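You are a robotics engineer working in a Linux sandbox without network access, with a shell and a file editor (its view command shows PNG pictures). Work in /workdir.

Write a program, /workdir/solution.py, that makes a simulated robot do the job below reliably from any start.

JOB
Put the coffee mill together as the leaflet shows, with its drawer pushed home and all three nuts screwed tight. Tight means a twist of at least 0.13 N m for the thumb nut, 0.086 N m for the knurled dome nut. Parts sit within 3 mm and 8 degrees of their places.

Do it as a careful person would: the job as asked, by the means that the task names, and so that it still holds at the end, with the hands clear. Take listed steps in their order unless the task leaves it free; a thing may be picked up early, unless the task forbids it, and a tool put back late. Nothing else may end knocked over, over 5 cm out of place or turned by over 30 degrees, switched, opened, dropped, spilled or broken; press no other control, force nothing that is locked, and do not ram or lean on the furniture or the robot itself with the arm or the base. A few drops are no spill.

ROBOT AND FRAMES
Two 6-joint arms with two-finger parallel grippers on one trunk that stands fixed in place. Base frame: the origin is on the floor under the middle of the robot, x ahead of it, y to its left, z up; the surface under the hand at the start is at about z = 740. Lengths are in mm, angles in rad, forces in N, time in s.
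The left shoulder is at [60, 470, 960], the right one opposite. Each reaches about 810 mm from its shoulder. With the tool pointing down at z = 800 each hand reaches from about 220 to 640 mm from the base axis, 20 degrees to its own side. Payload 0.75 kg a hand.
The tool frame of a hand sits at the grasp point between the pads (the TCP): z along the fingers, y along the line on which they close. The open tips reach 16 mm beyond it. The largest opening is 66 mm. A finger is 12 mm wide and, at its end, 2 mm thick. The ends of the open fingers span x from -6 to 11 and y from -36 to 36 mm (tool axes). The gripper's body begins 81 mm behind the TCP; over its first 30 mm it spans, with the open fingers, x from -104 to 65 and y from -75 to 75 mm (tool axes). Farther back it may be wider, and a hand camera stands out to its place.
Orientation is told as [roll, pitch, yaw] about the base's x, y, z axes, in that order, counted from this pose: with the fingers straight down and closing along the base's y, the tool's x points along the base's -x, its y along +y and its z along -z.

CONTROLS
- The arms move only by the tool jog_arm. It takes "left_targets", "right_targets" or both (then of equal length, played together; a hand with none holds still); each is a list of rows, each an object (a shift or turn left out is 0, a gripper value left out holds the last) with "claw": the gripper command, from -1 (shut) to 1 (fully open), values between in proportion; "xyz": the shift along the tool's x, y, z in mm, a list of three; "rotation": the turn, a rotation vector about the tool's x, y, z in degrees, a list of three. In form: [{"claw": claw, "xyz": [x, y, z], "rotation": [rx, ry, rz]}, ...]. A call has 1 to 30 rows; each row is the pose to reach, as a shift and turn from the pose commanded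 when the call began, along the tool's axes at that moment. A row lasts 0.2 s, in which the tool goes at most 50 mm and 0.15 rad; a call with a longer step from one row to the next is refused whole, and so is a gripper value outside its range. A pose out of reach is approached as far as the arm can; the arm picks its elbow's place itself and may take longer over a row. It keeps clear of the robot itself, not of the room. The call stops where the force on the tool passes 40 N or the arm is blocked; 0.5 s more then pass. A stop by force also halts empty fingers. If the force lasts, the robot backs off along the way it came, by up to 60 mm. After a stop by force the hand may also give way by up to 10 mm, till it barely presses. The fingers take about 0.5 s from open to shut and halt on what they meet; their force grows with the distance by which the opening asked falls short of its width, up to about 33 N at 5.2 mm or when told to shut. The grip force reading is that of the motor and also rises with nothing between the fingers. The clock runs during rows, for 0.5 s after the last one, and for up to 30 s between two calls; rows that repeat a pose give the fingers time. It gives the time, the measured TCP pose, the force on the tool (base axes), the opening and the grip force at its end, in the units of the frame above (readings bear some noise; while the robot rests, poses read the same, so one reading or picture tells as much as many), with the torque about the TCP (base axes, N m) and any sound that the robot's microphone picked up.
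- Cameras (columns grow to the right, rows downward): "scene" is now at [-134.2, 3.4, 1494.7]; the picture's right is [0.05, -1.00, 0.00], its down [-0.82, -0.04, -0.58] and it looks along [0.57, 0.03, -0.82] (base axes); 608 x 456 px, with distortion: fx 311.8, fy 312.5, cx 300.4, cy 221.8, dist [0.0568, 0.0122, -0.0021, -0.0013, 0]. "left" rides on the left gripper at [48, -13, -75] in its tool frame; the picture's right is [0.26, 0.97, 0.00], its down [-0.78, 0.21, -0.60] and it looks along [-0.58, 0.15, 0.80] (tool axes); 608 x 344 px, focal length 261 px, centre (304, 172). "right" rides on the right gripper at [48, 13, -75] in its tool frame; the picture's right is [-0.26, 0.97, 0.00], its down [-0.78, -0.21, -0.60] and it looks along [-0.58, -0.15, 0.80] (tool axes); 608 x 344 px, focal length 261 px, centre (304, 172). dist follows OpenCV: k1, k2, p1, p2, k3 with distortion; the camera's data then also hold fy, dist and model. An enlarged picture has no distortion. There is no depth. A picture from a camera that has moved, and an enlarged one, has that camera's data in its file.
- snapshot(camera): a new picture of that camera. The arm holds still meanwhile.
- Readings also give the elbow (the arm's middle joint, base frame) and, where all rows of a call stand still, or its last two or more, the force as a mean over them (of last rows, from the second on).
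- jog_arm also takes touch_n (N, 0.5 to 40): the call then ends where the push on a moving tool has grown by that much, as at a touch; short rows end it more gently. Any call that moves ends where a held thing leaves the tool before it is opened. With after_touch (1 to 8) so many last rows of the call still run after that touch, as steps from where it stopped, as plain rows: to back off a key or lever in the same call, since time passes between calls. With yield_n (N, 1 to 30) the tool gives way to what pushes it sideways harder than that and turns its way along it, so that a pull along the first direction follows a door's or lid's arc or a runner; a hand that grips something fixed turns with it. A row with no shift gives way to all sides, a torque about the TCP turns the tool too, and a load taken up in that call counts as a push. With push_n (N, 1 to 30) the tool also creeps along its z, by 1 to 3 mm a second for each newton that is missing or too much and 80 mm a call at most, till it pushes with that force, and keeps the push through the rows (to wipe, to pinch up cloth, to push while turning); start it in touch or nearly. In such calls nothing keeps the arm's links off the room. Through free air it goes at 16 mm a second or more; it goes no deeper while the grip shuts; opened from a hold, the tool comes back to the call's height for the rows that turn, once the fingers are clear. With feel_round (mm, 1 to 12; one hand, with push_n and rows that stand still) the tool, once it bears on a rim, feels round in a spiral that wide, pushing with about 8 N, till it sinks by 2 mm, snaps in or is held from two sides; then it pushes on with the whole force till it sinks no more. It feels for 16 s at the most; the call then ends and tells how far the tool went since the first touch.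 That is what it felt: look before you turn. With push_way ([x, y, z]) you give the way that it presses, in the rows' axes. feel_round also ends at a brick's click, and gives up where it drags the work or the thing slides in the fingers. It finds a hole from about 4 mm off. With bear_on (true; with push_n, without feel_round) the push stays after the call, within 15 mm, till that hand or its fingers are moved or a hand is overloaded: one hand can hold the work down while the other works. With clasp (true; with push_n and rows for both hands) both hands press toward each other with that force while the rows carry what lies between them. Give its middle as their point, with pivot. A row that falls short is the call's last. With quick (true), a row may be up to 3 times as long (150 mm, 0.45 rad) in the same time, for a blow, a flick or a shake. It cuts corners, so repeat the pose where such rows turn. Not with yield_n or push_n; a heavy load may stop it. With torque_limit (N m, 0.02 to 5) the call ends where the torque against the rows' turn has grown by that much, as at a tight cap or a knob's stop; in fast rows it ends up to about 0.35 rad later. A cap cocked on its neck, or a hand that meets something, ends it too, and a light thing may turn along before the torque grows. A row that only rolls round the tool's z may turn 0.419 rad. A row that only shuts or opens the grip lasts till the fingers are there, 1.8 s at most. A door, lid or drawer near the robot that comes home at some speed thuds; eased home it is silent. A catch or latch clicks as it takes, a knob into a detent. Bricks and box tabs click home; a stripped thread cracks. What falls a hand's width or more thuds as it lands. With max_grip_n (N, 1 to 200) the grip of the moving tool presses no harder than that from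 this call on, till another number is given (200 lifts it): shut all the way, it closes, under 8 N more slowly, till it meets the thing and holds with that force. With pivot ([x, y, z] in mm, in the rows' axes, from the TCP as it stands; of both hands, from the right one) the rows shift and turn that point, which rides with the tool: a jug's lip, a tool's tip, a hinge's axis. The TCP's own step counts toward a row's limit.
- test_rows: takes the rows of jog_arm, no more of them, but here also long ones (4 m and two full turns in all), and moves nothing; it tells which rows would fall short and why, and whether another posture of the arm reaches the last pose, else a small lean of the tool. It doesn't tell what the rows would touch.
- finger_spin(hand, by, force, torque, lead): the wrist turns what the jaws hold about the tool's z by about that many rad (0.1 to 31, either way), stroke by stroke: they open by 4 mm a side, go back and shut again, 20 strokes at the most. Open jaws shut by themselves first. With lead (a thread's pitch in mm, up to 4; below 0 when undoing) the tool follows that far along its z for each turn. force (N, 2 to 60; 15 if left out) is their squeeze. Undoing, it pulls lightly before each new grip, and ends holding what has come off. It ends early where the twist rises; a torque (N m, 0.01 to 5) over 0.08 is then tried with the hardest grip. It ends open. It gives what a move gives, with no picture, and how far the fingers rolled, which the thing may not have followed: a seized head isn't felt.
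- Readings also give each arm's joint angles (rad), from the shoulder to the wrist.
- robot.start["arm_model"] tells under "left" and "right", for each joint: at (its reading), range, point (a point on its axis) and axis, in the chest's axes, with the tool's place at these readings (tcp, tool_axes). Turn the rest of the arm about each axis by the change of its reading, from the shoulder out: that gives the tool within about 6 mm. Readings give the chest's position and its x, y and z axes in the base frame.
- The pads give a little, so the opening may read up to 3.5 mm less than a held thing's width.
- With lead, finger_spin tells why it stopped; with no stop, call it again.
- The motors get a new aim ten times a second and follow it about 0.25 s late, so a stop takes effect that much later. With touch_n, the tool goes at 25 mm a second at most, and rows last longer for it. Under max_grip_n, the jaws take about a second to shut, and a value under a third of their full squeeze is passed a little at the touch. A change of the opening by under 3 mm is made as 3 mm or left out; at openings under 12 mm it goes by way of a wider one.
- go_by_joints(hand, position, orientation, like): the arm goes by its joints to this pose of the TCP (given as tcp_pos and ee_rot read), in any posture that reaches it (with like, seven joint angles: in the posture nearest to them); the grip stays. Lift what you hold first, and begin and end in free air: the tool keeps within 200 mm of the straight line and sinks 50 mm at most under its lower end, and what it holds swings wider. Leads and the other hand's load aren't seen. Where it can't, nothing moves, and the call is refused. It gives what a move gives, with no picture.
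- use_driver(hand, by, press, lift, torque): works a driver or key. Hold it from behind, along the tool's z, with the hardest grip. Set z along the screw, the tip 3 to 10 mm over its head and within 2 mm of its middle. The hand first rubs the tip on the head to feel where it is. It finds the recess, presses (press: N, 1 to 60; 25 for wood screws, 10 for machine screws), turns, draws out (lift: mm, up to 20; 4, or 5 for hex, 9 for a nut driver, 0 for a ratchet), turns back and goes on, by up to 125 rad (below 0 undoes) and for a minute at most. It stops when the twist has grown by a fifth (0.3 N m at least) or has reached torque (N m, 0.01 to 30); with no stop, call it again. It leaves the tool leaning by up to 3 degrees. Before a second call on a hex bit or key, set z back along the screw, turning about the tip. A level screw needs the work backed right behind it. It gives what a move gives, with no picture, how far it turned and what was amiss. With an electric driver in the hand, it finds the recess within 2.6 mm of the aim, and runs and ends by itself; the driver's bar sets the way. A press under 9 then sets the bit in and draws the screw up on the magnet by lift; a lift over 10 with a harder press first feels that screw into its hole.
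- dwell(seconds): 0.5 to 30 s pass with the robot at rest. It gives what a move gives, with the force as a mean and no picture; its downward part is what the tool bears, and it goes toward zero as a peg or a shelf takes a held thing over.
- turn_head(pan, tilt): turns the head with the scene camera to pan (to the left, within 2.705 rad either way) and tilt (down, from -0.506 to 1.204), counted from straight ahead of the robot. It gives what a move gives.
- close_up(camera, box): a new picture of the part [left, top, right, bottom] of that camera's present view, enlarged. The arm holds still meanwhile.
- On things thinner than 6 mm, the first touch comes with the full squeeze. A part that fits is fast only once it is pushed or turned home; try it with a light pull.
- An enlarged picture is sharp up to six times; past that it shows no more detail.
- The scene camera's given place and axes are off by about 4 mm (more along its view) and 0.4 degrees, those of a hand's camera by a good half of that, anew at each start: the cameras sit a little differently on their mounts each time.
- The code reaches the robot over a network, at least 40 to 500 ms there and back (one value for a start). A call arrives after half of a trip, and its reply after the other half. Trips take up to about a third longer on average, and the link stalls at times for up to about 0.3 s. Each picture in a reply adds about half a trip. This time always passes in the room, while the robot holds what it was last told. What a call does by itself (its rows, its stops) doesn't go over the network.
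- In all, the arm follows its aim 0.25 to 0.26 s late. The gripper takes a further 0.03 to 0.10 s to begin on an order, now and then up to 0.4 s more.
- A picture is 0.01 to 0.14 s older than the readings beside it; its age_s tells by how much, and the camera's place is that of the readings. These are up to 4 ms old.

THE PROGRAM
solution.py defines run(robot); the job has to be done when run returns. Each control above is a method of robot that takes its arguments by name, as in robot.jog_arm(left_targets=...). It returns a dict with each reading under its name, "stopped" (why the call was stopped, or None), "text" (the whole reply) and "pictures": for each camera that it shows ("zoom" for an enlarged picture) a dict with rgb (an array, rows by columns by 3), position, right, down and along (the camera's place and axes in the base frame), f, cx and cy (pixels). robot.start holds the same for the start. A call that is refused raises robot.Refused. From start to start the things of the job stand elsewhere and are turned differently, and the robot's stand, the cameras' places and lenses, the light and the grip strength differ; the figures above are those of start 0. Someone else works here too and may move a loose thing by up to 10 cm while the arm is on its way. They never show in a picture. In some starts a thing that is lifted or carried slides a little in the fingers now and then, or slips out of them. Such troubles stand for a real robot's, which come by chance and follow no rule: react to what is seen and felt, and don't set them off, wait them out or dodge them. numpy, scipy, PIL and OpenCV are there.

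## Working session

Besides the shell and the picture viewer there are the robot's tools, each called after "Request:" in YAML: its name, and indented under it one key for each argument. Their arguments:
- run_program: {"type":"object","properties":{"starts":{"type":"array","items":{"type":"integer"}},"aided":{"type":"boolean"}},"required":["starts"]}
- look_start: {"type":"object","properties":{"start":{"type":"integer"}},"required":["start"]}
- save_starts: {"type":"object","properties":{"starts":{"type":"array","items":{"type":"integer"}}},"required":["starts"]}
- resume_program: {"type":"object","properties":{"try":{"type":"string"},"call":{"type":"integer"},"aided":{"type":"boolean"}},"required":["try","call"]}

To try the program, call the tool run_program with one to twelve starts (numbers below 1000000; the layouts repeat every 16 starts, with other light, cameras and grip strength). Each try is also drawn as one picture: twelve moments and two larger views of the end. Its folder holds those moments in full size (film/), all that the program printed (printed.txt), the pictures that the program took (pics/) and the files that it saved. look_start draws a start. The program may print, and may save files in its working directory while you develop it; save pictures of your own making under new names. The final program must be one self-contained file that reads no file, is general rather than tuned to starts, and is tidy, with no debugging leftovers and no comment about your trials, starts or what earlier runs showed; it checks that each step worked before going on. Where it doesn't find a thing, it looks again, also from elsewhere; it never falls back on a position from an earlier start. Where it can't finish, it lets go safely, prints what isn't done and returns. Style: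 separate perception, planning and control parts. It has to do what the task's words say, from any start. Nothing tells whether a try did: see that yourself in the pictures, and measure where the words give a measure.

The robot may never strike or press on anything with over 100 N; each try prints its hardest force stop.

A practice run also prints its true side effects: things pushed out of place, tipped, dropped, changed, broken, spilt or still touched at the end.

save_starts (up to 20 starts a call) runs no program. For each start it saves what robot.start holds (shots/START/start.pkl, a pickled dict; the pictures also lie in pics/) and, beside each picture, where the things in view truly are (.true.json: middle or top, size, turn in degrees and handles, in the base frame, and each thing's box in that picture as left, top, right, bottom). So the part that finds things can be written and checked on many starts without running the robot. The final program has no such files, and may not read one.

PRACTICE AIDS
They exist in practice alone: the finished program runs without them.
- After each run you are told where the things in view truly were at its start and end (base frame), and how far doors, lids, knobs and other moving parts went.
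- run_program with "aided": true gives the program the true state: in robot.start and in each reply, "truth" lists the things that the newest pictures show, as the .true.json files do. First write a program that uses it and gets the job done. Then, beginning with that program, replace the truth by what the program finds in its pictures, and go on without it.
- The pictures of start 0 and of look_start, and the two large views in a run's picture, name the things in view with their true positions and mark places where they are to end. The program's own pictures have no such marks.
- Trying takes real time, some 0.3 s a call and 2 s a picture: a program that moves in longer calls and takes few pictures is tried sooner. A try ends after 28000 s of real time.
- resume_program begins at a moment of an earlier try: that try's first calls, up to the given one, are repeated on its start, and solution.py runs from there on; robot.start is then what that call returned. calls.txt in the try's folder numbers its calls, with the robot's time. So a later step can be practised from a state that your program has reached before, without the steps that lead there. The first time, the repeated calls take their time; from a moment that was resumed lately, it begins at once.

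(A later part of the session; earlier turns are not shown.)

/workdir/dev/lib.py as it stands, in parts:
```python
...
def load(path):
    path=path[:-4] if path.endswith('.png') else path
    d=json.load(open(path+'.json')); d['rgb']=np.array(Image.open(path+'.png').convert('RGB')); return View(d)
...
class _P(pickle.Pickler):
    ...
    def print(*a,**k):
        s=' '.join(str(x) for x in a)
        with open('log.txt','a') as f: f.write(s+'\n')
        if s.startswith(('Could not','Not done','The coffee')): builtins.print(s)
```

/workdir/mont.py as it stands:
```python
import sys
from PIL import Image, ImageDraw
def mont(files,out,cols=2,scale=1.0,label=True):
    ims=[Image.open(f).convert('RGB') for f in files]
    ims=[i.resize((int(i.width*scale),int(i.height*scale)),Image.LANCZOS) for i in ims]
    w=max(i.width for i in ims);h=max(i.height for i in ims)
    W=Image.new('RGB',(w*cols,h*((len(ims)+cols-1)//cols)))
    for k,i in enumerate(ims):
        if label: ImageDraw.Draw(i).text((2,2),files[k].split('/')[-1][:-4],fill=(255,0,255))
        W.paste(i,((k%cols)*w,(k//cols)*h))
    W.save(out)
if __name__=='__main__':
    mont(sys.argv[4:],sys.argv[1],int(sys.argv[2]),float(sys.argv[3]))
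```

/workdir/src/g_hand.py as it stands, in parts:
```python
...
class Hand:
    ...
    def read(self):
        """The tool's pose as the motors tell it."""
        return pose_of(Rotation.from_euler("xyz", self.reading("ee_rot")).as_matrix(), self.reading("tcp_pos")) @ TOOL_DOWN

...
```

```bash
cd /workdir && cat src/f_plan.py
```

```text
# =============================================================================
# Planning: room for the hand, grips and ways.
# =============================================================================


class Solid:
    """Convex pieces that move together, to measure their distance from other things."""

    def __init__(self, *pieces):
        self.pieces = [np.reshape(piece, (-1, 3)) for piece in pieces]
        self.corners = np.concatenate(self.pieces)
        self.planes = [np.unique(ConvexHull(piece).equations.round(3), axis=0).astype(np.float32) for piece in self.pieces]

    def distance(self, points, limit):
        """The distance to the nearest of the points, negative inside, and limit at the most."""
        for piece, planes in zip(self.pieces, self.planes):
            near = points[np.all((points > piece.min(0) - limit) & (points < piece.max(0) + limit), axis=1)]
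            if len(near):
                limit = min(limit, float((near @ planes[:, :3].T + planes[:, 3]).max(1).min()))
        return limit


FULL_OPENING = 66.0


def hand_solid(opening, *loads):
    """The gripper in the tool frame, with the boxes round what it carries: pairs of a mesh and its pose."""
    finger = finger_lofts(opening, -72.0)[0]
    carried = [apply(pose, block(*zip(mesh.corners.min(0), mesh.corners.max(0)))) for mesh, pose in loads]
    return Solid(finger, finger * [1, -1, 1], block((-104, 65), (-75, 75), (-200, -81)),
                 block((-30, 65), (-45, 45), (-81, -68)), *carried)


@lru_cache(maxsize=16)
def bare_hand(opening):
    return hand_solid(opening)


ROBOT_PLATE = Mesh(block((150, 182), (-320, 320), (800, 835)))


class Room:
    """Bodies on the table that a hand has to keep clear of."""

    def __init__(self, bodies, boards=()):
        self.boards = boards
        self.points = np.concatenate([ROBOT_PLATE.skin, *(apply(pose, mesh.skin) for mesh, pose in bodies)])

    def floor(self, points, border=0.0):
        """The height of the table or board under each point."""
        heights = np.full(len(points), TABLE_Z)
        for mesh, pose in self.boards:
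            over = np.all(np.abs(apply(inverse(pose), points)[:, :2]) < mesh.corners.max(0)[:2] + border, axis=1)
            heights[over] = BOARD_Z
        return heights

    def headroom(self, solid, pose):
        corners = apply(pose, solid.corners)
        return float((corners[:, 2] - self.floor(corners, 3.0)).min())

    def depth_of(self, body):
        """How far a body lies below the top of what stands within its outline."""
        corners = apply(body[1], body[0].corners)
        walls = ConvexHull(corners[:, :2]).equations
        within = (self.points[:, :2] @ walls[:, :2].T + walls[:, 2]).max(1) < 0.0
        return max(0.0, self.points[within, 2].max(initial=0.0) - corners[:, 2].min())

    def clearance(self, solid, pose, limit=20.0):
        corners = apply(pose, solid.corners)
        near = np.all((self.points > corners.min(0) - limit) & (self.points < corners.max(0) + limit), axis=1)
        return solid.distance(apply(inverse(pose), self.points[near]).astype(np.float32), limit)


def strain(arm, pose):
    """How awkward a pose, or each of many, is for an arm: 0 for an easy one, infinite where it is out of reach."""
    stretch = np.linalg.norm(arm.reach(pose), axis=-1)
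    _, _, _, roll, bend, twist = np.moveaxis(np.abs(arm.solve(pose)), -1, 0)
    excess = np.array([(stretch - 500) / 60, (stretch - 560) / 20, (0.7 - bend) / 0.25, (twist - 2.5) / 0.4])
    beyond = (stretch > 597) | (bend < 0.3) | (bend > 2.1) | (roll > 1.7) | (twist > 2.9)
    return np.where(beyond, np.inf, (np.maximum(excess, 0.0) ** 2).sum(0))


class Grip:
    """The tool's pose in a part's frame, the width that it holds and the opening to come with."""

    def __init__(self, point, tips, azimuth, lean, width, opening, cost=0.0, middle=2.5, rest=HERE):
        """With the part resting so, the pads meet it at point and reach down to the height tips. A lean lowers the camera's side."""
        angle, spot = np.radians(lean), apply(rest, point)
        beyond = (spot[2] - tips - 5 * abs(np.sin(angle))) / np.cos(angle)
        self.pose = inverse(rest) @ shift(spot) @ turn(Z, azimuth) @ turn(Y, -lean) @ TOOL_DOWN @ shift(-middle, 0.0, beyond - 16.0)
        self.point, self.width, self.opening, self.up = point, width, opening, rest[2, :3]
        self.cost = cost + (lean / 25) ** 2

    def holds(self, opening):
        """Whether the part is between fingers that have shut to this opening."""
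        return max(self.width - 4.0, self.width / 2) < opening < self.width + 2.0


LEANS = range(-30, 51, 5)
GRIPS = {
    "box": [Grip(apply(turn(Z, side), (0, 46.5, 82.5)), 76.5, side + flip, lean, 47, 63, side % 180 == 0)
            for side in range(0, 360, 90) for flip in (0, 180) for lean in LEANS],
    "drawer": [Grip((0, -17, 22), 12, 90, lean, 56, 66) for lean in LEANS],
    "ring": [Grip((0, 0, 19.5), 13.5, azimuth, lean, 44, 62) for azimuth in range(30, 360, 60) for lean in LEANS],
    "spindle": [Grip((0, 0, 49), 49 - 7 * np.cos(np.radians(lean)) - 5 * np.sin(np.radians(lean)), azimuth, lean, 10, 40)
                for azimuth in range(0, 360, 15) for lean in range(0, 36, 5)],
    "hopper": [Grip((0, 0, 46.5), 37, side + off, lean, 22, 42, (off / 15) ** 2)
               for side in (90, 270) for off in (-30, -15, 0, 15, 30) for lean in LEANS if abs(off) + lean <= 60],
    "crank": [Grip((0, 0, 7), 2, side + off, lean, 20, 44, (off / 15) ** 2 + side / 90)
              for side in (0, 180) for off in (-30, -15, 0, 15, 30) for lean in LEANS if side == 0 or lean <= 35],
    "thumb nut": [Grip((0, 0, 10), 4, azimuth, lean, 19.5, 42) for azimuth in range(0, 360, 15) for lean in LEANS],
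    "dome nut": [Grip((0, 0, 8), 2.5, azimuth, lean, 21.5, 44) for azimuth in range(0, 360, 15) for lean in LEANS]}
SPARE_GRIPS = {
    "drawer": [Grip((0, y, 22), 12, azimuth, lean, 56, 66) for y in (-17, 9, 35) for azimuth in (90, 270) for lean in LEANS]
    + [Grip((*point, 25), 18, azimuth + flip, lean, 3.8, 24, 1.5) for point, azimuth in (((0, 55), 0), ((26, 12), 90), ((-26, 12), 90))
       for flip in (0, 180) for lean in range(-30, 36, 5)],
    "crank": [Grip((80, 0, 25), 16, azimuth, lean, 23.5, 44, 1.0) for azimuth in range(0, 360, 30) for lean in LEANS]}


def add_lying_grips(name, height, width):
    """A round part that has fallen over is taken from its top end at a slant, so that the hand can stand it up."""
    def grip(azimuth, lean):
        return Grip((0, 0, height), 2.5, azimuth, lean, width, width + 22, rest=KINDS[name].stances[1].pose)

    GRIPS[name] += [grip(180, 45), grip(180, 50)]
    SPARE_GRIPS[name] = [grip(azimuth, lean) for azimuth in (0, 180) for lean in LEANS]


add_lying_grips("spindle", 49, 10)
add_lying_grips("thumb nut", 8, 19.5)
add_lying_grips("dome nut", 7.5, 21.5)
STAND_OFF = 65.0
DRAWER_PUSH = Grip((0, -38, 19), 16.5, 90, 30, 30, 30, middle=-1.33)


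def backed(pose, distance):
    return pose @ shift(0.0, 0.0, -distance)


def raised(pose, height):
    return shift(0.0, 0.0, height) @ pose


def crowding(room, grip, tool):
    """How narrow it is for the open hand on its way to a grip: 0 in the open, infinite where it would hit."""
    solid = bare_hand(grip.opening)
    gap_left = min(room.clearance(solid, backed(tool, distance), 15.0) for distance in (0.0, 20.0, STAND_OFF))
    return np.inf if gap_left < 2.5 or room.headroom(solid, tool) < -4.0 else ((15.0 - gap_left) / 6) ** 2


def arc(first, last, lift):
    """Joint angles from 0 to 1 along a way that the shoulder raises by lift rad in between."""
    def course(share):
        rise = lift * min(1.0, share / 0.2, (1 - share) / 0.2)
        ahead = np.clip((share - 0.15) / 0.7, 0.0, 1.0) if lift else share
        return first + (last - first) * ahead + rise * np.array([0.0, -1.0, 0.0, 0.0, 0.6, 0.0])

    return course


def plan_way(arm, room, solid, first, last):
    """The lowest arc between two postures that is nowhere nearer to things than at its ends, or than 25 mm."""
    def gaps(course):
        poses = [arm.forward(course(share)) for share in np.linspace(0.0, 1.0, 25)]
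        return np.array([min(room.clearance(solid, pose, 25.0), room.headroom(solid, pose)) for pose in poses])

    best = None
    for lift in (0.0, 0.06, 0.12, 0.2, 0.3, 0.4):
        course = arc(first, last, lift)
        along = gaps(course)
        wanted = np.minimum(np.minimum(along[0] + np.arange(25) * 3.0, along[-1] + np.arange(25)[::-1] * 3.0), 25.0)
        short = (wanted - along).max()
        if best is None or short < best[0]:
            best = short, course
        if short < 2.0:
            break
    return best[1]


BOX_SOLID = Solid(block((-70, 70), (-70, 70), (0, LID_Z)))
WORK_X, WORK_Y, WORK_YAW = 303.0, -80.0, 180.0


def level(pose):
    """A pose of the box as it stands on the table."""
    middle = apply(pose, Z * LID_Z)
    return upright(middle[0], middle[1], TABLE_Z, yaw_of(pose))


def plan_box_way(box, room):
    """The poses that draw the box out from between the boards and turn it to where both hands reach it."""
    start, yaw, best = box[:2, 3], yaw_of(box), (np.inf, None)
    angle = wrap(WORK_YAW - yaw)
    for aside in (0.0, 15.0, -15.0, 35.0, -35.0, 55.0):
        goal = np.array([WORK_X, WORK_Y + aside])
        narrow = (45.0 - room.clearance(BOX_SOLID, upright(*goal, TABLE_Z, WORK_YAW), 45.0)) / 6
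        for slant in (0.0, 0.1, -0.1, 0.25, -0.25):
            out = np.array([WORK_X, start[1] + slant * (start[0] - WORK_X)]) if start[0] > WORK_X + 25 else start
            draw = np.linspace(0, 1, 1 + int(length(out - start) / 15), endpoint=False)
            swivel = np.linspace(0, 1, 2 + int(max(length(goal - out) / 15, abs(angle) / 8)))
            way = ([upright(*(start + (out - start) * s), TABLE_Z, yaw) for s in draw]
                   + [upright(*(out + (goal - out) * s), TABLE_Z, yaw + angle * s) for s in swivel])
            cost = narrow + abs(aside) / 10 + abs(slant) * 4 + max(20.0 - room.clearance(BOX_SOLID, pose) for pose in way[2:] or way)
            best = min(best, (cost, way), key=lambda choice: choice[0])
    return best[1]


def plan_box_stroke(arms, way, room):
    """The arm and grip that take the box farthest along a way, and the poses up to there."""
    best = (np.inf, None, None, None)
    for name, arm in arms.items():
        for grip in GRIPS["box"]:
            tools = np.array(way) @ grip.pose
            worst = strain(arm, tools[0]) + 0.3 * strain(arm, backed(tools[0], STAND_OFF))
            jumps = np.abs(np.diff(arm.solve(tools)[:, 5])) > 1.0
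            count = np.argmax(np.r_[False, jumps | (strain(arm, tools[1:]) > max(worst, 6.0)), True])
            cost = grip.cost + worst + 0.5 * (len(way) - count) + 3.0 * (count < len(way))
            if count > 1 and cost < best[0]:
                cost += crowding(room, grip, way[0] @ grip.pose)
                best = min(best, (cost, name, grip, way[:count]), key=lambda choice: choice[0])
    return best[1:]


EYE = np.array([48.0, 0.0, -75.0])


def plan_viewpoint(arms, spot, distance, room, screens=()):
    """The arm and pose from which a hand's camera sees, between the open fingers, round a spot that screens may hide."""
    def cost(choice):
        name, aside, lean = choice
        pose = pose_for(*choice)
        if strain(arms[name], pose) > 50 or room.clearance(bare_hand(FULL_OPENING), pose, 30.0) < 30.0:
            return np.inf
        hidden = np.zeros(len(around), bool)
        for mesh, place in screens:
            hidden |= mesh.hides(apply(inverse(place) @ pose, EYE), apply(inverse(place), around))
        return strain(arms[name], pose) + abs(lean) / 20 + abs(aside) / 60 + 20.0 * hidden.mean()

    def pose_for(name, aside, lean):
        facing = turn(Z, heading(spot - arms[name].shoulder) + aside)
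        return shift(spot) @ facing @ turn(Y, -lean) @ TOOL_DOWN @ shift(distance * 0.5, 0, -distance)

    around = spot + np.concatenate([circle(10.0, 0.0, 4), circle(25.0, 0.0, 8), circle(50.0, 0.0, 12)])
    best = min(product(arms, range(-120, 121, 30), range(-20, 50, 10)), key=cost)
    return best[0], pose_for(*best)


def plan_search(bench, guess):
    """The spots round which a part is looked for: where the head has seen it, behind the mill, on its lid, and all over the table."""
    middle, height = bench.box.middle, (TABLE_Z + BOARD_Z) / 2
    behind = middle + unit((middle - bench.head[:3, 3]) * [1, 1, 0]) * 110.0
    spots = [*([guess.middle] if guess else []), behind, *product((540.0, 320.0), (-290.0, 0.0, 290.0))]
    return [*(np.r_[spot[:2], height] for spot in spots), np.r_[middle[:2], TABLE_Z + LID_Z]]


def seats(place, step):
    """A part's place in the box's frame, in each of the turns that will do."""
    return [place @ turn(Z, angle) for angle in np.arange(0.0, 360.0, step)]


class Thread:
    """How a nut is screwed down: to what height, with what twist, by which hands, and how their fingers stand over its seat."""

    def __init__(self, seat, least, wanted, hands, tips, headings):
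        self.seat, self.least, self.wanted = seat, least, wanted
        self.hands, self.tips, self.headings = hands, tips, headings


class Step:
    """A part with its places and the way that it goes in. At each gate, so many mm short of its place, it enters something."""

    def __init__(self, name, places, way, above, gates, point=ORIGIN, thread=None):
        self.name, self.places, self.way = name, places, np.array(way, float)
        self.above, self.gates, self.point, self.thread = above, gates, np.array(point, float), thread

    def miss(self, place, pose):
        """How far a part is beside its way to a place, and how far short of that place."""
        miss = apply(pose, self.point) - apply(place, self.point)
        return length(miss - self.way * (miss @ self.way)), float(-miss @ self.way)

    def short_of(self, place, distance):
        return shift(-self.way * distance) @ place


CRANK_Z = 146.0
CRANK_DROOP = turn(Y, 8.0, (6.0, 0.0, 0.0))
STUD_THREAD = Thread(90.7, 0.13, 0.21, ("left", "right"), 7.5, (45, 225))
SPINDLE_THREAD = Thread(CRANK_Z + 13, 0.086, 0.18, ("right",), 4.0, range(0, 360, 15))
STEPS = [Step("drawer", [shift(0, -29.0, 9.5)], Y, 111.4, [88.0], (0, 57, 0)),
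         Step("ring", seats(shift(0, 0, POCKET_Z), 60), -Z, 32.0, [11.3]),
         Step("spindle", seats(shift(0, 0, 60.7), 15), -Z, 54.0, [24.0, 14.0]),
         Step("hopper", seats(upright(0, 0, LID_Z + 1, 45), 180), -Z, 98.0, [40.5, 15.7], (0, 0, 30)),
         Step("thumb nut", seats(shift(STUD_XY, STUD_XY, 96.9), 15), -Z, 24.0, [5.8], thread=STUD_THREAD),
         Step("thumb nut", seats(shift(-STUD_XY, -STUD_XY, 96.9), 15), -Z, 24.0, [5.8], thread=STUD_THREAD),
         Step("crank", seats(shift(0, 0, CRANK_Z), 60), -Z, 38.0, [22.2, 11.4]),
         Step("dome nut", seats(shift(0, 0, CRANK_Z + 16.8), 15), -Z, 22.0, [5.4], thread=SPINDLE_THREAD)]
BLOCK_HEADING = 70.0
SPINDLE_PLAY = 0.8


def plan_places(step, bench):
    """A step's places, as what is already fitted has left them."""
    if step.name == "crank":
        places = [turn(Z, yaw_of(bench.part("spindle").pose)) @ place for place in step.places]
        return [place for place in places if 30 <= (yaw_of(bench.box.pose @ place) - BLOCK_HEADING) % 360 < 150]
    if step.name == "dome nut":
        return [shift(bench.part("crank").pose[:3, 0] * [1, 1, 0] * SPINDLE_PLAY) @ place for place in step.places]
    return step.places


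def plan_block(box):
    """The pose in which a level hand's shut fingers stand in the way of the crank's knob."""
    return shift(box[:3, 3]) @ turn(Z, BLOCK_HEADING) @ shift(71.0, 0.0, CRANK_Z + 12) @ turn(Y, 88) @ TOOL_DOWN


STROKE = 45.0
PIVOT = np.array([2.5, 0.0, 10.0])


def plan_strokes(arms, box, seat, thread):
    """The arm that turns a nut, and its tool's pose in the box's frame halfway through a stroke."""
    def cost(choice):
        arm, ends = arms[choice[0]], np.array([box @ choice[1] @ turn(Z, angle, PIVOT) for angle in (-STROKE, 0.0, STROKE)])
        return (strain(arm, ends) + (arm.solve(ends)[:, 5] / 2) ** 2).sum() + 2.0 * (choice[0] == "left")

    stances = [upright(*seat + Z * thread.tips, angle) @ TOOL_DOWN @ shift(-PIVOT[0], 0.0, -16.0) for angle in thread.headings]
    return min(product(arms, stances), key=cost)


def plan_place(arm, held, goals, room, opening, onward=0.0):
    """The cost and the number of the goal at which a part that is held so is best put down."""
    solid, best, tools = bare_hand(opening), (np.inf, 0), np.array(goals) @ inverse(held)
    costs = onward + strain(arm, tools) + 0.5 * strain(arm, raised(tools, 40.0)) + (arm.solve(tools)[:, 5] / 2) ** 2
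    for number in np.argsort(costs):
        if costs[number] >= best[0]:
            break
        gap_left = room.clearance(solid, tools[number], 10.0) if room.headroom(solid, tools[number]) > -4.0 else -np.inf
        if gap_left > -2.5:
            best = min(best, (costs[number] + ((10.0 - gap_left) / 4) ** 2, number))
    return best


def grip_costs(arm, poses, grips):
    """How awkward it is for an arm to take a part at each of some poses by each of some grips."""
    own, ups = np.array([grip.pose for grip in grips]), np.array([grip.up for grip in grips])
    return (np.array([strain(arm, pose @ own) + 0.3 * strain(arm, backed(pose @ own, STAND_OFF)) for pose in poses])
            + [grip.cost for grip in grips] + np.where(np.array(poses)[:, 2, :3] @ ups.T > 0.64, 0.0, np.inf))


def plan_pick(arms, thing, grips, goals, room, onward=0.0):
    """The cost, arm and grip with which a part is best taken to one of some goals."""
    choices = [(cost, name, grip) for name, arm in arms.items()
               for cost, grip in zip(grip_costs(arm, [thing.pose], grips)[0], grips)]
    best = (np.inf, None, None)
    for cost, name, grip in sorted(choices, key=lambda choice: choice[0]):
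        if cost + np.min(onward) >= best[0]:
            break
        cost += crowding(room, grip, thing.pose @ grip.pose)
        if cost < best[0]:
            cost += plan_place(arms[name], inverse(grip.pose), goals, room, grip.width, onward)[0]
            best = min(best, (cost, name, grip), key=lambda choice: choice[0])
    return best


REGRIP = 10.0
REST_SPOTS = ((330.0, 240.0), (290.0, 90.0), (320.0, -270.0))


def list_rests(kind, room):
    """Poses in which a part can be put down on the free table."""
    taken = cKDTree(np.concatenate([room.points, *(apply(pose, mesh.skin) for mesh, pose in room.boards)])[:, :2])
    grid = np.array(list(product(np.arange(280.0, 381.0, 10.0), np.arange(-380.0, 381.0, 10.0))))
    lack = np.maximum(kind.mesh.radius + 25.0 - taken.query(grid)[0], 0.0)
    spots = [grid[np.argmin(np.linalg.norm(grid - spot, axis=1) + 20.0 * lack)] for spot in REST_SPOTS]
    return [upright(*spot, TABLE_Z, yaw) @ shift(-apply(stance.pose, kind.mesh.middle) * [1, 1, 0]) @ stance.pose
            for spot in spots for stance in kind.stances[1 if kind.mesh is SPINDLE else 0:] for yaw in range(0, 360, 15)]


def plan_rests(arms, kind, goals, room):
    """Where a part can be put down to be taken anew, and the cost from each such pose on to one of some goals."""
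    rests = list_rests(kind, room)
    grips = GRIPS[kind.name] + SPARE_GRIPS.get(kind.name, [])
    holds = np.array([grip_costs(arm, rests, grips) for arm in arms.values()])
    onward = np.array([[plan_place(arm, inverse(grip.pose), goals, room, grip.width)[0] if grip in GRIPS[kind.name] else np.inf
                        for grip in grips] for arm in arms.values()])
    for _ in range(2):
        totals = (holds + onward[:, None]).min(0)
        costs = REGRIP + totals.min(1) + [crowding(room, grips[k], rest @ grips[k].pose) for rest, k in zip(rests, totals.argmin(1))]
        onward = np.minimum(onward, (holds + costs[:, None]).min(1))
    return rests, costs
```

```bash
cd /workdir && python3 mont.py pics/a.png 2 1 runs/038_start4/fits/009.png runs/038_start4/fits/010.png runs/038_start4/pics/049_zoom.png; sed -n 38,54p runs/038_start4/calls.txt | cut -c1-330; cat src/b_shapes.py
```

```text
38 73.6 s close_up
39 75.5 s jog_arm
40 75.7 s close_up
41 77.2 s jog_arm
42 78.6 s jog_arm
43 80.0 s jog_arm
44 81.3 s jog_arm
45 82.6 s jog_arm
46 84.0 s jog_arm
47 85.3 s jog_arm
48 86.8 s jog_arm
49 88.3 s jog_arm
50 90.0 s jog_arm
51 90.9 s jog_arm
52 91.1 s snapshot
53 94.0 s jog_arm
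54 94.3 s close_up

# =============================================================================
# Perception: the shapes of the parts, each standing on z = 0 as it does in the mill.
# =============================================================================

TABLE_Z = 740.0
BOARD_Z = 750.0
HERE = np.eye(4)
HEX_CORNERS = np.arange(30.0, 360.0, 60.0)
ROUND = np.arange(0.0, 360.0, 15.0)

LID_Z = 86.0
POCKET_Z = 74.0
STUD_XY = 52.0
STUD_TOP = 102.7


def box_mesh():
    """The drawer's opening faces -y."""
    angles = [30, 45, 90, 135, 150, 210, 225, 270, 315, 330]
    lid = capped(polygon(140, 4, POCKET_Z + 0.6, angles), polygon(140, 4, LID_Z - 0.1, angles),
                 polygon(45.9, 6, LID_Z, angles), polygon(45.9, 6, POCKET_Z + 0.7, angles))
    walls = [block((-60, -29.2), (-60, 60), (9.5, 42.5)), block((29.2, 60), (-60, 60), (9.5, 42.5)),
             block((-29.2, 29.2), (30, 60), (9.5, 42.5)), block((-60, 60), (-60, 60), (42.5, POCKET_Z - 2))]
    stud = lathe([(2.8, LID_Z), (2.8, STUD_TOP - 1), (1.8, STUD_TOP)], 16)
    floor = POCKET_Z + 0.7
    washer = lathe([(16.1, floor), (16.1, floor + 0.1), (6.9, floor + 0.1), (6.9, floor)], hollow=True)
    bore = lathe([(4.6, floor), (4.6, floor + 0.1), (4.4, floor + 0.1), (4.4, floor)], hollow=True)
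    return Mesh(lid, block((-70, 70), (-70, 70), (0, 9.2)), *walls, washer, bore,
                block((-25, 25), (-60.3, -60), (54.2, 66)),
                *(stud + [side * STUD_XY, side * STUD_XY, 0] for side in (1, -1)))


def drawer_mesh():
    """The knob points to -y."""
    outside, inside = ((-28, 28), (-31.6, 57)), ((-24.2, 24.2), (-32.1, 53.2))
    tray = capped(rectangle(*outside, 0), rectangle(*outside, 30.5), rectangle(*inside, 30.5), rectangle(*inside, 3.9))
    knob = lathe([(5, 0), (5, 4.9), (7.9, 4.9), (7.9, 16.1), (5, 19)], 20)
    return Mesh(tray, block((-29, 29), (-38, -31.6), (0.8, 38.2)), apply(shift(0, -38, 19.9) @ turn(X, 90), knob))


def ring_mesh():
    return Mesh(looped(polygon(44, 6, 0, ROUND), polygon(44, 6, 24, ROUND), circle(16, 24), circle(16, 0)))


def spindle_mesh():
    return Mesh(lathe([(3, 0), (4, 1), (4, 14), (12.6, 14), (12.6, 19.5), (7.8, 36), (5, 36), (5, 85)]),
                capped(polygon(7.2, 6, 85, HEX_CORNERS), polygon(7.2, 6, 96.7, HEX_CORNERS)),
                lathe([(2.4, 96.7), (2.4, 106.7), (1.6, 107.5)], 16))


def hopper_mesh():
    """The ears lie along x, the bridge along y."""
    lofts = [lathe([(33.1, 0), (33.1, 11.9), (31.1, 11.9), (42, 41.8), (38.9, 41.8), (28, 11.9), (28, 0)], 32, True),
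             lathe([(11.05, 40.8), (11.05, 51.9), (7.5, 51.9), (5.65, 49.6), (5.65, 40.8)], hollow=True)]
    ear = lathe([(11.05, 0), (11.05, 3.6), (4.7, 3.6), (3.9, 2.8), (3.9, 0)], 20, True) + X * STUD_XY * 2 ** 0.5
    for side in (HERE, turn(Z, 180)):
        for loft in (ear, block((32, 64.5), (-8, 8), (0, 3.1)), block((-5.9, 5.9), (9.5, 41.7), (42.4, 50.2))):
            lofts.append(apply(side, loft))
    return Mesh(*lofts)


def crank_mesh():
    """The hub is on the z axis, the knob towards x."""
    hub = looped(circle(10, 0), circle(10, 12), polygon(7.8, 6, 12, ROUND), polygon(7.8, 6, 0, ROUND))
    knob = lathe([(7.5, 4.5), (11.2, 11), (12.1, 30.1), (8, 36)]) + X * 80
    return Mesh(hub, block((8.4, 85.5), (-5.45, 5.45), (0, 4.5)), knob)


def thumb_nut_mesh():
    return Mesh(lathe([(9.9, 0), (9.9, 16), (4.2, 16), (3.3, 15.1), (3.3, 0)], hollow=True))


def dome_nut_mesh():
    dome = [(10.9 * np.cos(angle), 12.95 + 8.7 * np.sin(angle)) for angle in np.radians(np.arange(0, 81, 16))]
    return Mesh(lathe([(11, 0), (11, 12.95), *dome]))


def finger_lofts(opening, root):
    """Both fingers in the tool frame, from their tips back to z = root."""
    def section(z):
        back = (16.0 - z) / 50
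        inner = opening / 2 + 0.2 + 4.76 * back
        return rectangle((-1.33 - 17.7 * back, 8.67 + 9.8 * back), (inner, inner + 1.4 + 16.4 * back), z)

    finger = capped(section(root), section(16.0))
    return [finger, (finger * [1, -1, 1])[:, ::-1]]


def finger_lines(opening):
    """The fingers' ends with the notches in their faces: lines that are fixed to the hand."""
    def section(z):
        back, inner = (-1.82 - z) / 50, opening / 2 + 0.2 + 4.76 * (16.0 - z) / 50
        return rectangle((2.41 - 17.7 * back, 2.41 + 10.0 * back), (inner - 0.01, inner), z)

    notch = capped(section(-42.0), section(-1.83))
    return Mesh(*finger_lofts(opening, -42.0), notch, (notch * [1, -1, 1])[:, ::-1])


def finger_screen(opening):
    """A little more than all that the fingers hide from the hand's camera."""
    inner = opening / 2
    blade = capped(rectangle((-34, 26), (inner + 7.6, inner + 34), -72), rectangle((-21.5, 20), (inner + 4.7, inner + 26), -38),
                   rectangle((-1.8, 9.2), (inner - 0.2, inner + 2.2), 16.5))
    knuckle = capped(rectangle((-32, 36), (inner + 9, inner + 40), -72), rectangle((-28, 36), (inner + 9, inner + 36), -54),
                     rectangle((-21.5, 20), (inner + 9, inner + 26), -38))
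    return Mesh(*(side for loft in (blade, knuckle) for side in (loft, (loft * [1, -1, 1])[:, ::-1])))


BOX, DRAWER, RING, SPINDLE = box_mesh(), drawer_mesh(), ring_mesh(), spindle_mesh()
HOPPER, CRANK, THUMB_NUT, DOME_NUT = hopper_mesh(), crank_mesh(), thumb_nut_mesh(), dome_nut_mesh()
CUP = Mesh(lathe([(16, 0), (16, 14), (4.5, 14), (4.5, 0)], hollow=True))
```

View /workdir/pics/a.png

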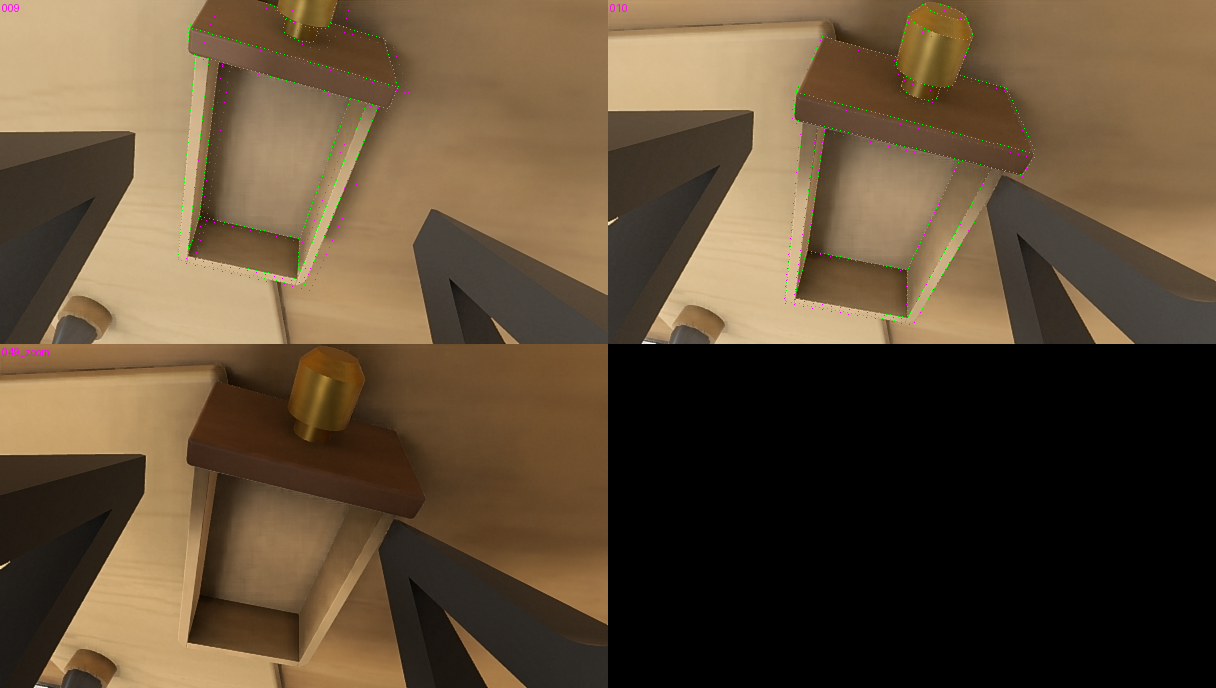

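```bash
cd /workdir && python3 - <<'E'
import json,glob
for s in range(16):
    T=json.load(open(glob.glob(f'shots/{s}/pics/*scene.true.json')[0]))
    T=T if isinstance(T,list) else T.get('things',T)
    print(s,[(t['centre'],t['yaw'],t.get('tilt')) for t in T if 'drawer' in t['name']])
E
ls runs/*_start4/ -d; grep -h -A4 "PICK drawer" runs/03[3-7]_start4/log.txt runs/037_start20/log.txt | cut -c1-200; ls runs/038_start4/film; head -c 600 runs/038_start4/pics/049_zoom.json
```

```text
0 [([534.0, 431.0, 768.0], 68.0, 12)]
1 [([500.0, 296.0, 769.0], 143.0, 0)]
2 [([437.0, 384.0, 769.0], 115.0, 0)]
3 [([575.0, 379.0, 768.0], -166.0, 11)]
4 [([474.0, 335.0, 767.0], -109.0, 11)]
5 [([477.0, 384.0, 767.0], -156.0, 10)]
6 [([459.0, 285.0, 769.0], -27.0, 0)]
7 [([445.0, 291.0, 769.0], -58.0, 0)]
8 [([536.0, 329.0, 769.0], -148.0, 0)]
9 [([457.0, 220.0, 769.0], 3.0, 0)]
10 [([572.0, 105.0, 769.0], -174.0, 0)]
11 [([432.0, 261.0, 769.0], -48.0, 12)]
12 [([521.0, 239.0, 769.0], 70.0, 12)]
13 [([590.0, 280.0, 769.0], 63.0, 0)]
14 [([493.0, 314.0, 769.0], -112.0, 13)]
15 [([498.0, 248.0, 769.0], 162.0, 0)]
runs/008_start4/
runs/035_start4/
runs/036_start4/
runs/038_start4/
PICK drawer left 17 2.3
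  [9] drawer 0.63 n472 [-2.1 -1.5  1.4  0.3  0.8  0.2]
  [10] drawer 0.59 n539 [-1.1  0.1 -0.1 -0.1 -0.1 -0.1]
  opening 55.1 [ 0.6  -0.59 -0.14 -0.24  0.07 -0.16] 23.0
  [11] drawer 0.55 n542 [ 0.4 -0.2 -0.1  0.  -0.1 -0.1]
--
PICK drawer left 17 2.3
  [9] drawer 0.58 n464 [-1.7 -1.   1.4  0.6  0.6 -0.5]
  [10] drawer 0.56 n494 [ 0.1 -0.2 -0.5 -0.1 -0.1  0. ]
  opening 54.9 [0.39 1.44 0.13 0.31 0.56 0.21] 32.8
  [11] drawer 0.52 n490 [ 0.4 -0.1  0.1 -0.1 -0.1 -0.2]
00_0s.png
01_21s.png
02_44s.png
03_62s.png
04_81s.png
05_91s.png
06_121s.png
07_138s.png
08_163s.png
09_191s.png
10_217s.png
11_241s.png
{"position": [393.4, 362.5, 861.9], "right": [0.0941, 0.968, -0.2326], "down": [0.7258, 0.0932, 0.6815], "along": [0.6814, -0.233, -0.6938], "f": 363.8, "cx": 273.4, "cy": 239.5, "age_s": 0.118}
```

```bash
cd /workdir && python3 - <<'E'
from PIL import Image
import glob
fs=sorted(glob.glob('runs/038_start4/film/*'))
print(fs)
a=Image.open('runs/038_start4/pics/063_scene.png'); print(a.size)
E
python3 mont.py pics/a.png 3 1 $(ls runs/038_start4/film/*.png | sed -n 3,6p) runs/038_start4/pics/063_scene.png runs/038_start4/pics/000_scene.png
```

```text
['runs/038_start4/film/00_0s.png', 'runs/038_start4/film/01_21s.png', 'runs/038_start4/film/02_44s.png', 'runs/038_start4/film/03_62s.png', 'runs/038_start4/film/04_81s.png', 'runs/038_start4/film/05_91s.png', 'runs/038_start4/film/06_121s.png', 'runs/038_start4/film/07_138s.png', 'runs/038_start4/film/08_163s.png', 'runs/038_start4/film/09_191s.png', 'runs/038_start4/film/10_217s.png', 'runs/038_start4/film/11_241s.png']
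(608, 456)
```

View /workdir/pics/a.png

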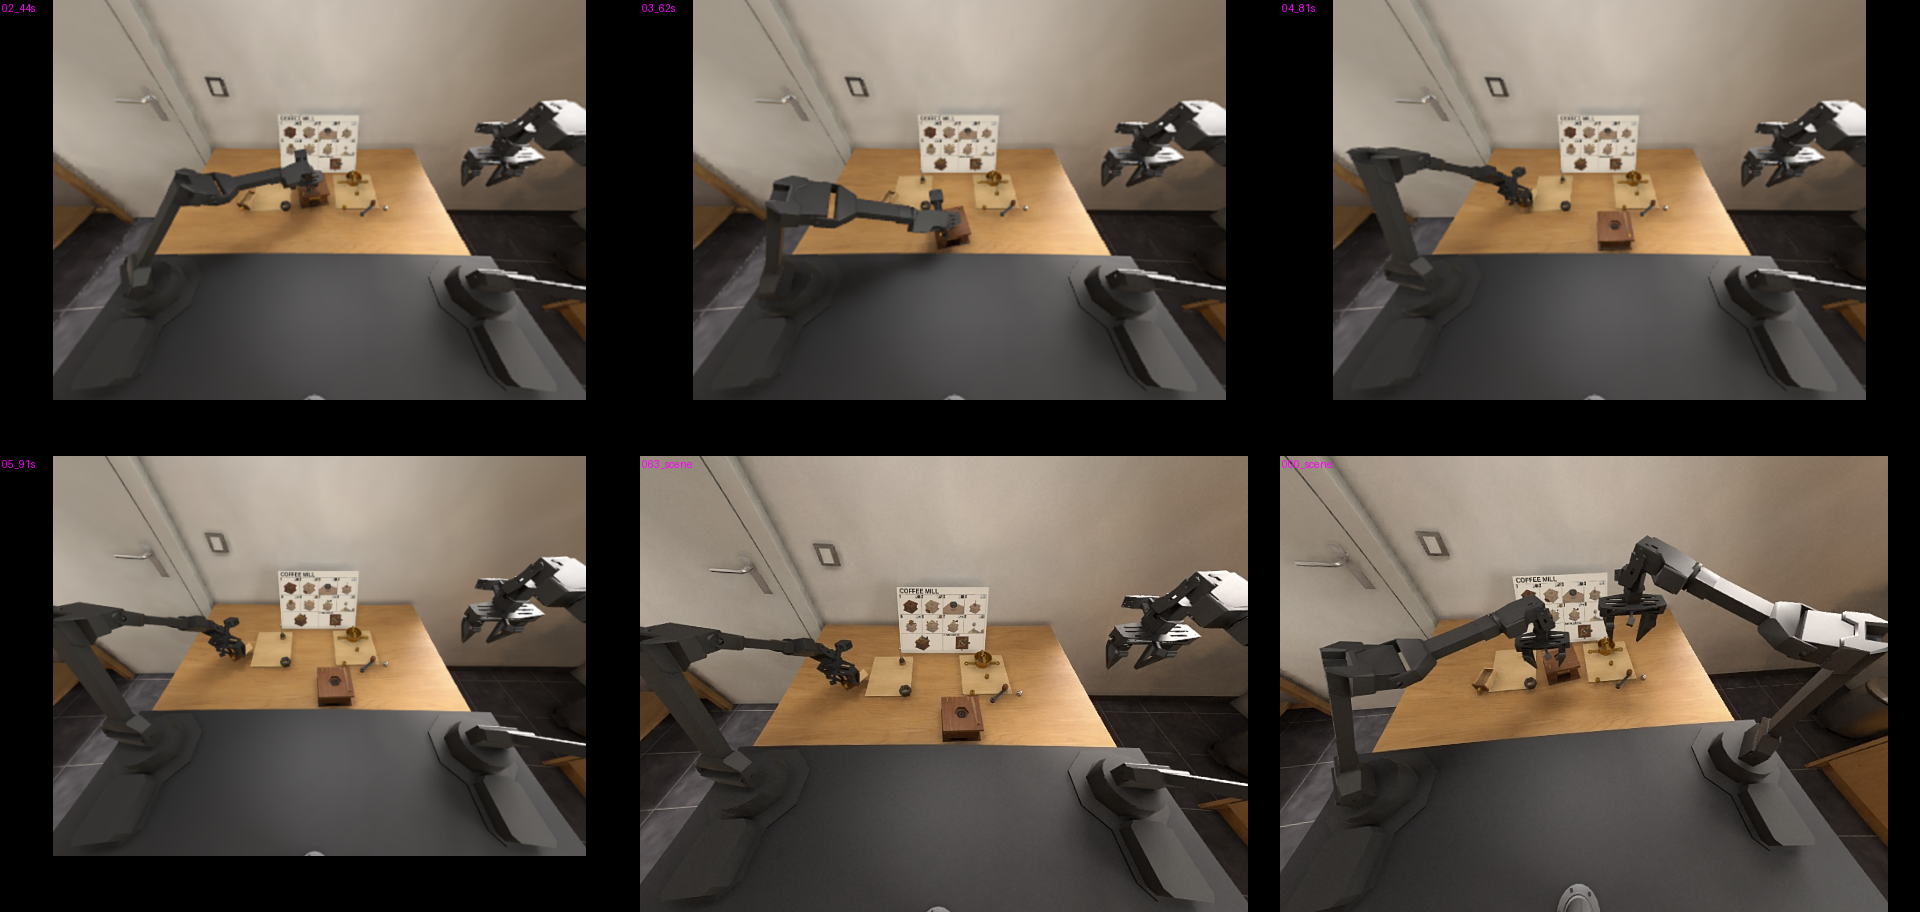

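```bash
cd /workdir && cat > solution.py <<'E'
exec(open('/workdir/dev/lib.py').read())
def run(robot):
    r=robot.snapshot(camera='left'); print(robot.start['text'][:900])
    print([ (t['name'],t['centre'],t['yaw'],t.get('tilt')) for t in r.get('truth',[]) if 'drawer' in t['name']])
E
```

```text
(no output)
```

Request:
resume_program:
  try: "038_start4"
  call: 41
  aided: true

```text
start 4: the program ran to its end; ended at 78 s after 1 calls; force stops 0; side effects: none; picture: runs/039_start4/film.png
truly, at the start (base frame, mm): coffee mill box middle [525.0, 17.0, 791.0], turned -79.0 degrees; mill drawer middle [474.0, 335.0, 767.0], turned -109.0 degrees; ring burr middle [447.0, 147.0, 762.0], turned 16.0 degrees; burr spindle middle [620.0, 181.0, 804.0], turned -89.0 degrees; mill hopper middle [621.0, -198.0, 776.0], turned -89.0 degrees; mill crank middle [433.0, -246.0, 768.0], turned -46.0 degrees; thumb nut middle [442.0, -136.0, 758.0], turned -4.0 degrees; thumb nut middle [533.0, -209.0, 758.0], turned -153.0 degrees; knurled dome nut middle [445.0, -335.0, 750.0], turned -177.0 degrees; burr board middle [549.0, 224.0, 752.0], turned -89.0 degrees; hopper board middle [561.0, -199.0, 745.0], turned -89.0 degrees
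truly, at the end (base frame, mm): coffee mill box middle [300.0, -77.0, 791.0], turned -178.0 degrees; mill drawer middle [483.0, 338.0, 773.0], turned -102.0 degrees; ring burr middle [447.0, 147.0, 762.0], turned 16.0 degrees; burr spindle middle [620.0, 181.0, 804.0], turned -89.0 degrees; mill hopper middle [621.0, -198.0, 776.0], turned -89.0 degrees; mill crank middle [433.0, -246.0, 768.0], turned -46.0 degrees; thumb nut middle [442.0, -136.0, 758.0], turned -4.0 degrees; thumb nut middle [533.0, -209.0, 758.0], turned -153.0 degrees; knurled dome nut middle [445.0, -335.0, 750.0], turned -177.0 degrees; burr board middle [549.0, 224.0, 752.0], turned -89.0 degrees
time_s: 77.2
left_tcp_pos: [458.3, 341.7, 786.7]
left_ee_rot: [-0.195, -0.203, -0.307]
left_wrist_force: [-6.9, 0.8, 4.6]
left_ft_torque: [0.07, 0.11, 0.02]
left_gripper_width: 66.0
left_grip_force: 0.1
left_joint angles: [0.209, 0.449, 0.0, 1.976, 0.403, 0.574, -0.442]
left_elbow: [240.0, 432.1, 1205.1]
right_tcp_pos: [290.9, -474.8, 1083.8]
right_ee_rot: [-0.01, 0.005, 0.002]
right_wrist_force: [1.1, 0.4, -0.1]
right_ft_torque: [0.03, 0.0, -0.05]
right_gripper_width: 66.0
right_grip_force: 0.0
right_joint angles: [-0.01, -0.415, 0.0, 1.902, -0.01, 1.662, -0.014]
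right_elbow: [-7.1, -468.9, 1257.9]
left joints allow a turn about the tool's z of: [2.618, -3.491]
chest position: [-0.1, -0.1, 960.0]
chest axes: [[1.0, 0.0, 0.0], [0.0, 1.0, 0.0], [0.0, 0.0, 1.0]]
head pan, tilt: [0.0, 0.85]
[('mill drawer', [483.0, 338.0, 773.0], -102.0, 41)]
```

Request:
resume_program:
  try: "038_start4"
  call: 42
  aided: true

```text
start 4: the program ran to its end; ended at 79 s after 1 calls; force stops 0; side effects: mill drawer is still touched; picture: runs/040_start4/film.png
truly, at the start (base frame, mm): coffee mill box middle [525.0, 17.0, 791.0], turned -79.0 degrees; mill drawer middle [474.0, 335.0, 767.0], turned -109.0 degrees; ring burr middle [447.0, 147.0, 762.0], turned 16.0 degrees; burr spindle middle [620.0, 181.0, 804.0], turned -89.0 degrees; mill hopper middle [621.0, -198.0, 776.0], turned -89.0 degrees; mill crank middle [433.0, -246.0, 768.0], turned -46.0 degrees; thumb nut middle [442.0, -136.0, 758.0], turned -4.0 degrees; thumb nut middle [533.0, -209.0, 758.0], turned -153.0 degrees; knurled dome nut middle [445.0, -335.0, 750.0], turned -177.0 degrees; burr board middle [549.0, 224.0, 752.0], turned -89.0 degrees; hopper board middle [561.0, -199.0, 745.0], turned -89.0 degrees
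truly, at the end (base frame, mm): coffee mill box middle [300.0, -77.0, 791.0], turned -178.0 degrees; mill drawer middle [483.0, 335.0, 772.0], turned -102.0 degrees; ring burr middle [447.0, 147.0, 762.0], turned 16.0 degrees; burr spindle middle [620.0, 181.0, 804.0], turned -89.0 degrees; mill hopper middle [621.0, -198.0, 776.0], turned -89.0 degrees; mill crank middle [433.0, -246.0, 768.0], turned -46.0 degrees; thumb nut middle [442.0, -136.0, 758.0], turned -4.0 degrees; thumb nut middle [533.0, -209.0, 758.0], turned -153.0 degrees; knurled dome nut middle [445.0, -335.0, 750.0], turned -177.0 degrees; burr board middle [549.0, 224.0, 752.0], turned -89.0 degrees
time_s: 78.6
left_tcp_pos: [460.2, 338.4, 777.5]
left_ee_rot: [-0.199, -0.206, -0.305]
left_wrist_force: [-9.3, 1.8, 8.3]
left_ft_torque: [0.08, -0.08, 0.06]
left_gripper_width: 66.0
left_grip_force: 0.1
left_joint angles: [0.216, 0.476, 0.0, 1.969, 0.422, 0.55, -0.456]
left_elbow: [246.0, 429.1, 1199.1]
right_tcp_pos: [290.9, -474.8, 1083.8]
right_ee_rot: [-0.01, 0.005, 0.002]
right_wrist_force: [1.0, 0.4, -0.1]
right_ft_torque: [0.03, 0.0, -0.05]
right_gripper_width: 66.0
right_grip_force: 0.0
right_joint angles: [-0.012, -0.415, 0.0, 1.902, -0.01, 1.662, -0.014]
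right_elbow: [-7.1, -468.9, 1257.9]
left joints allow a turn about the tool's z of: [2.618, -3.491]
chest position: [-0.2, -0.2, 960.0]
chest axes: [[1.0, 0.0, 0.0001], [0.0, 1.0, 0.0001], [-0.0001, -0.0001, 1.0]]
head pan, tilt: [0.0, 0.85]
[('mill drawer', [483.0, 335.0, 772.0], -102.0, 34)]
```

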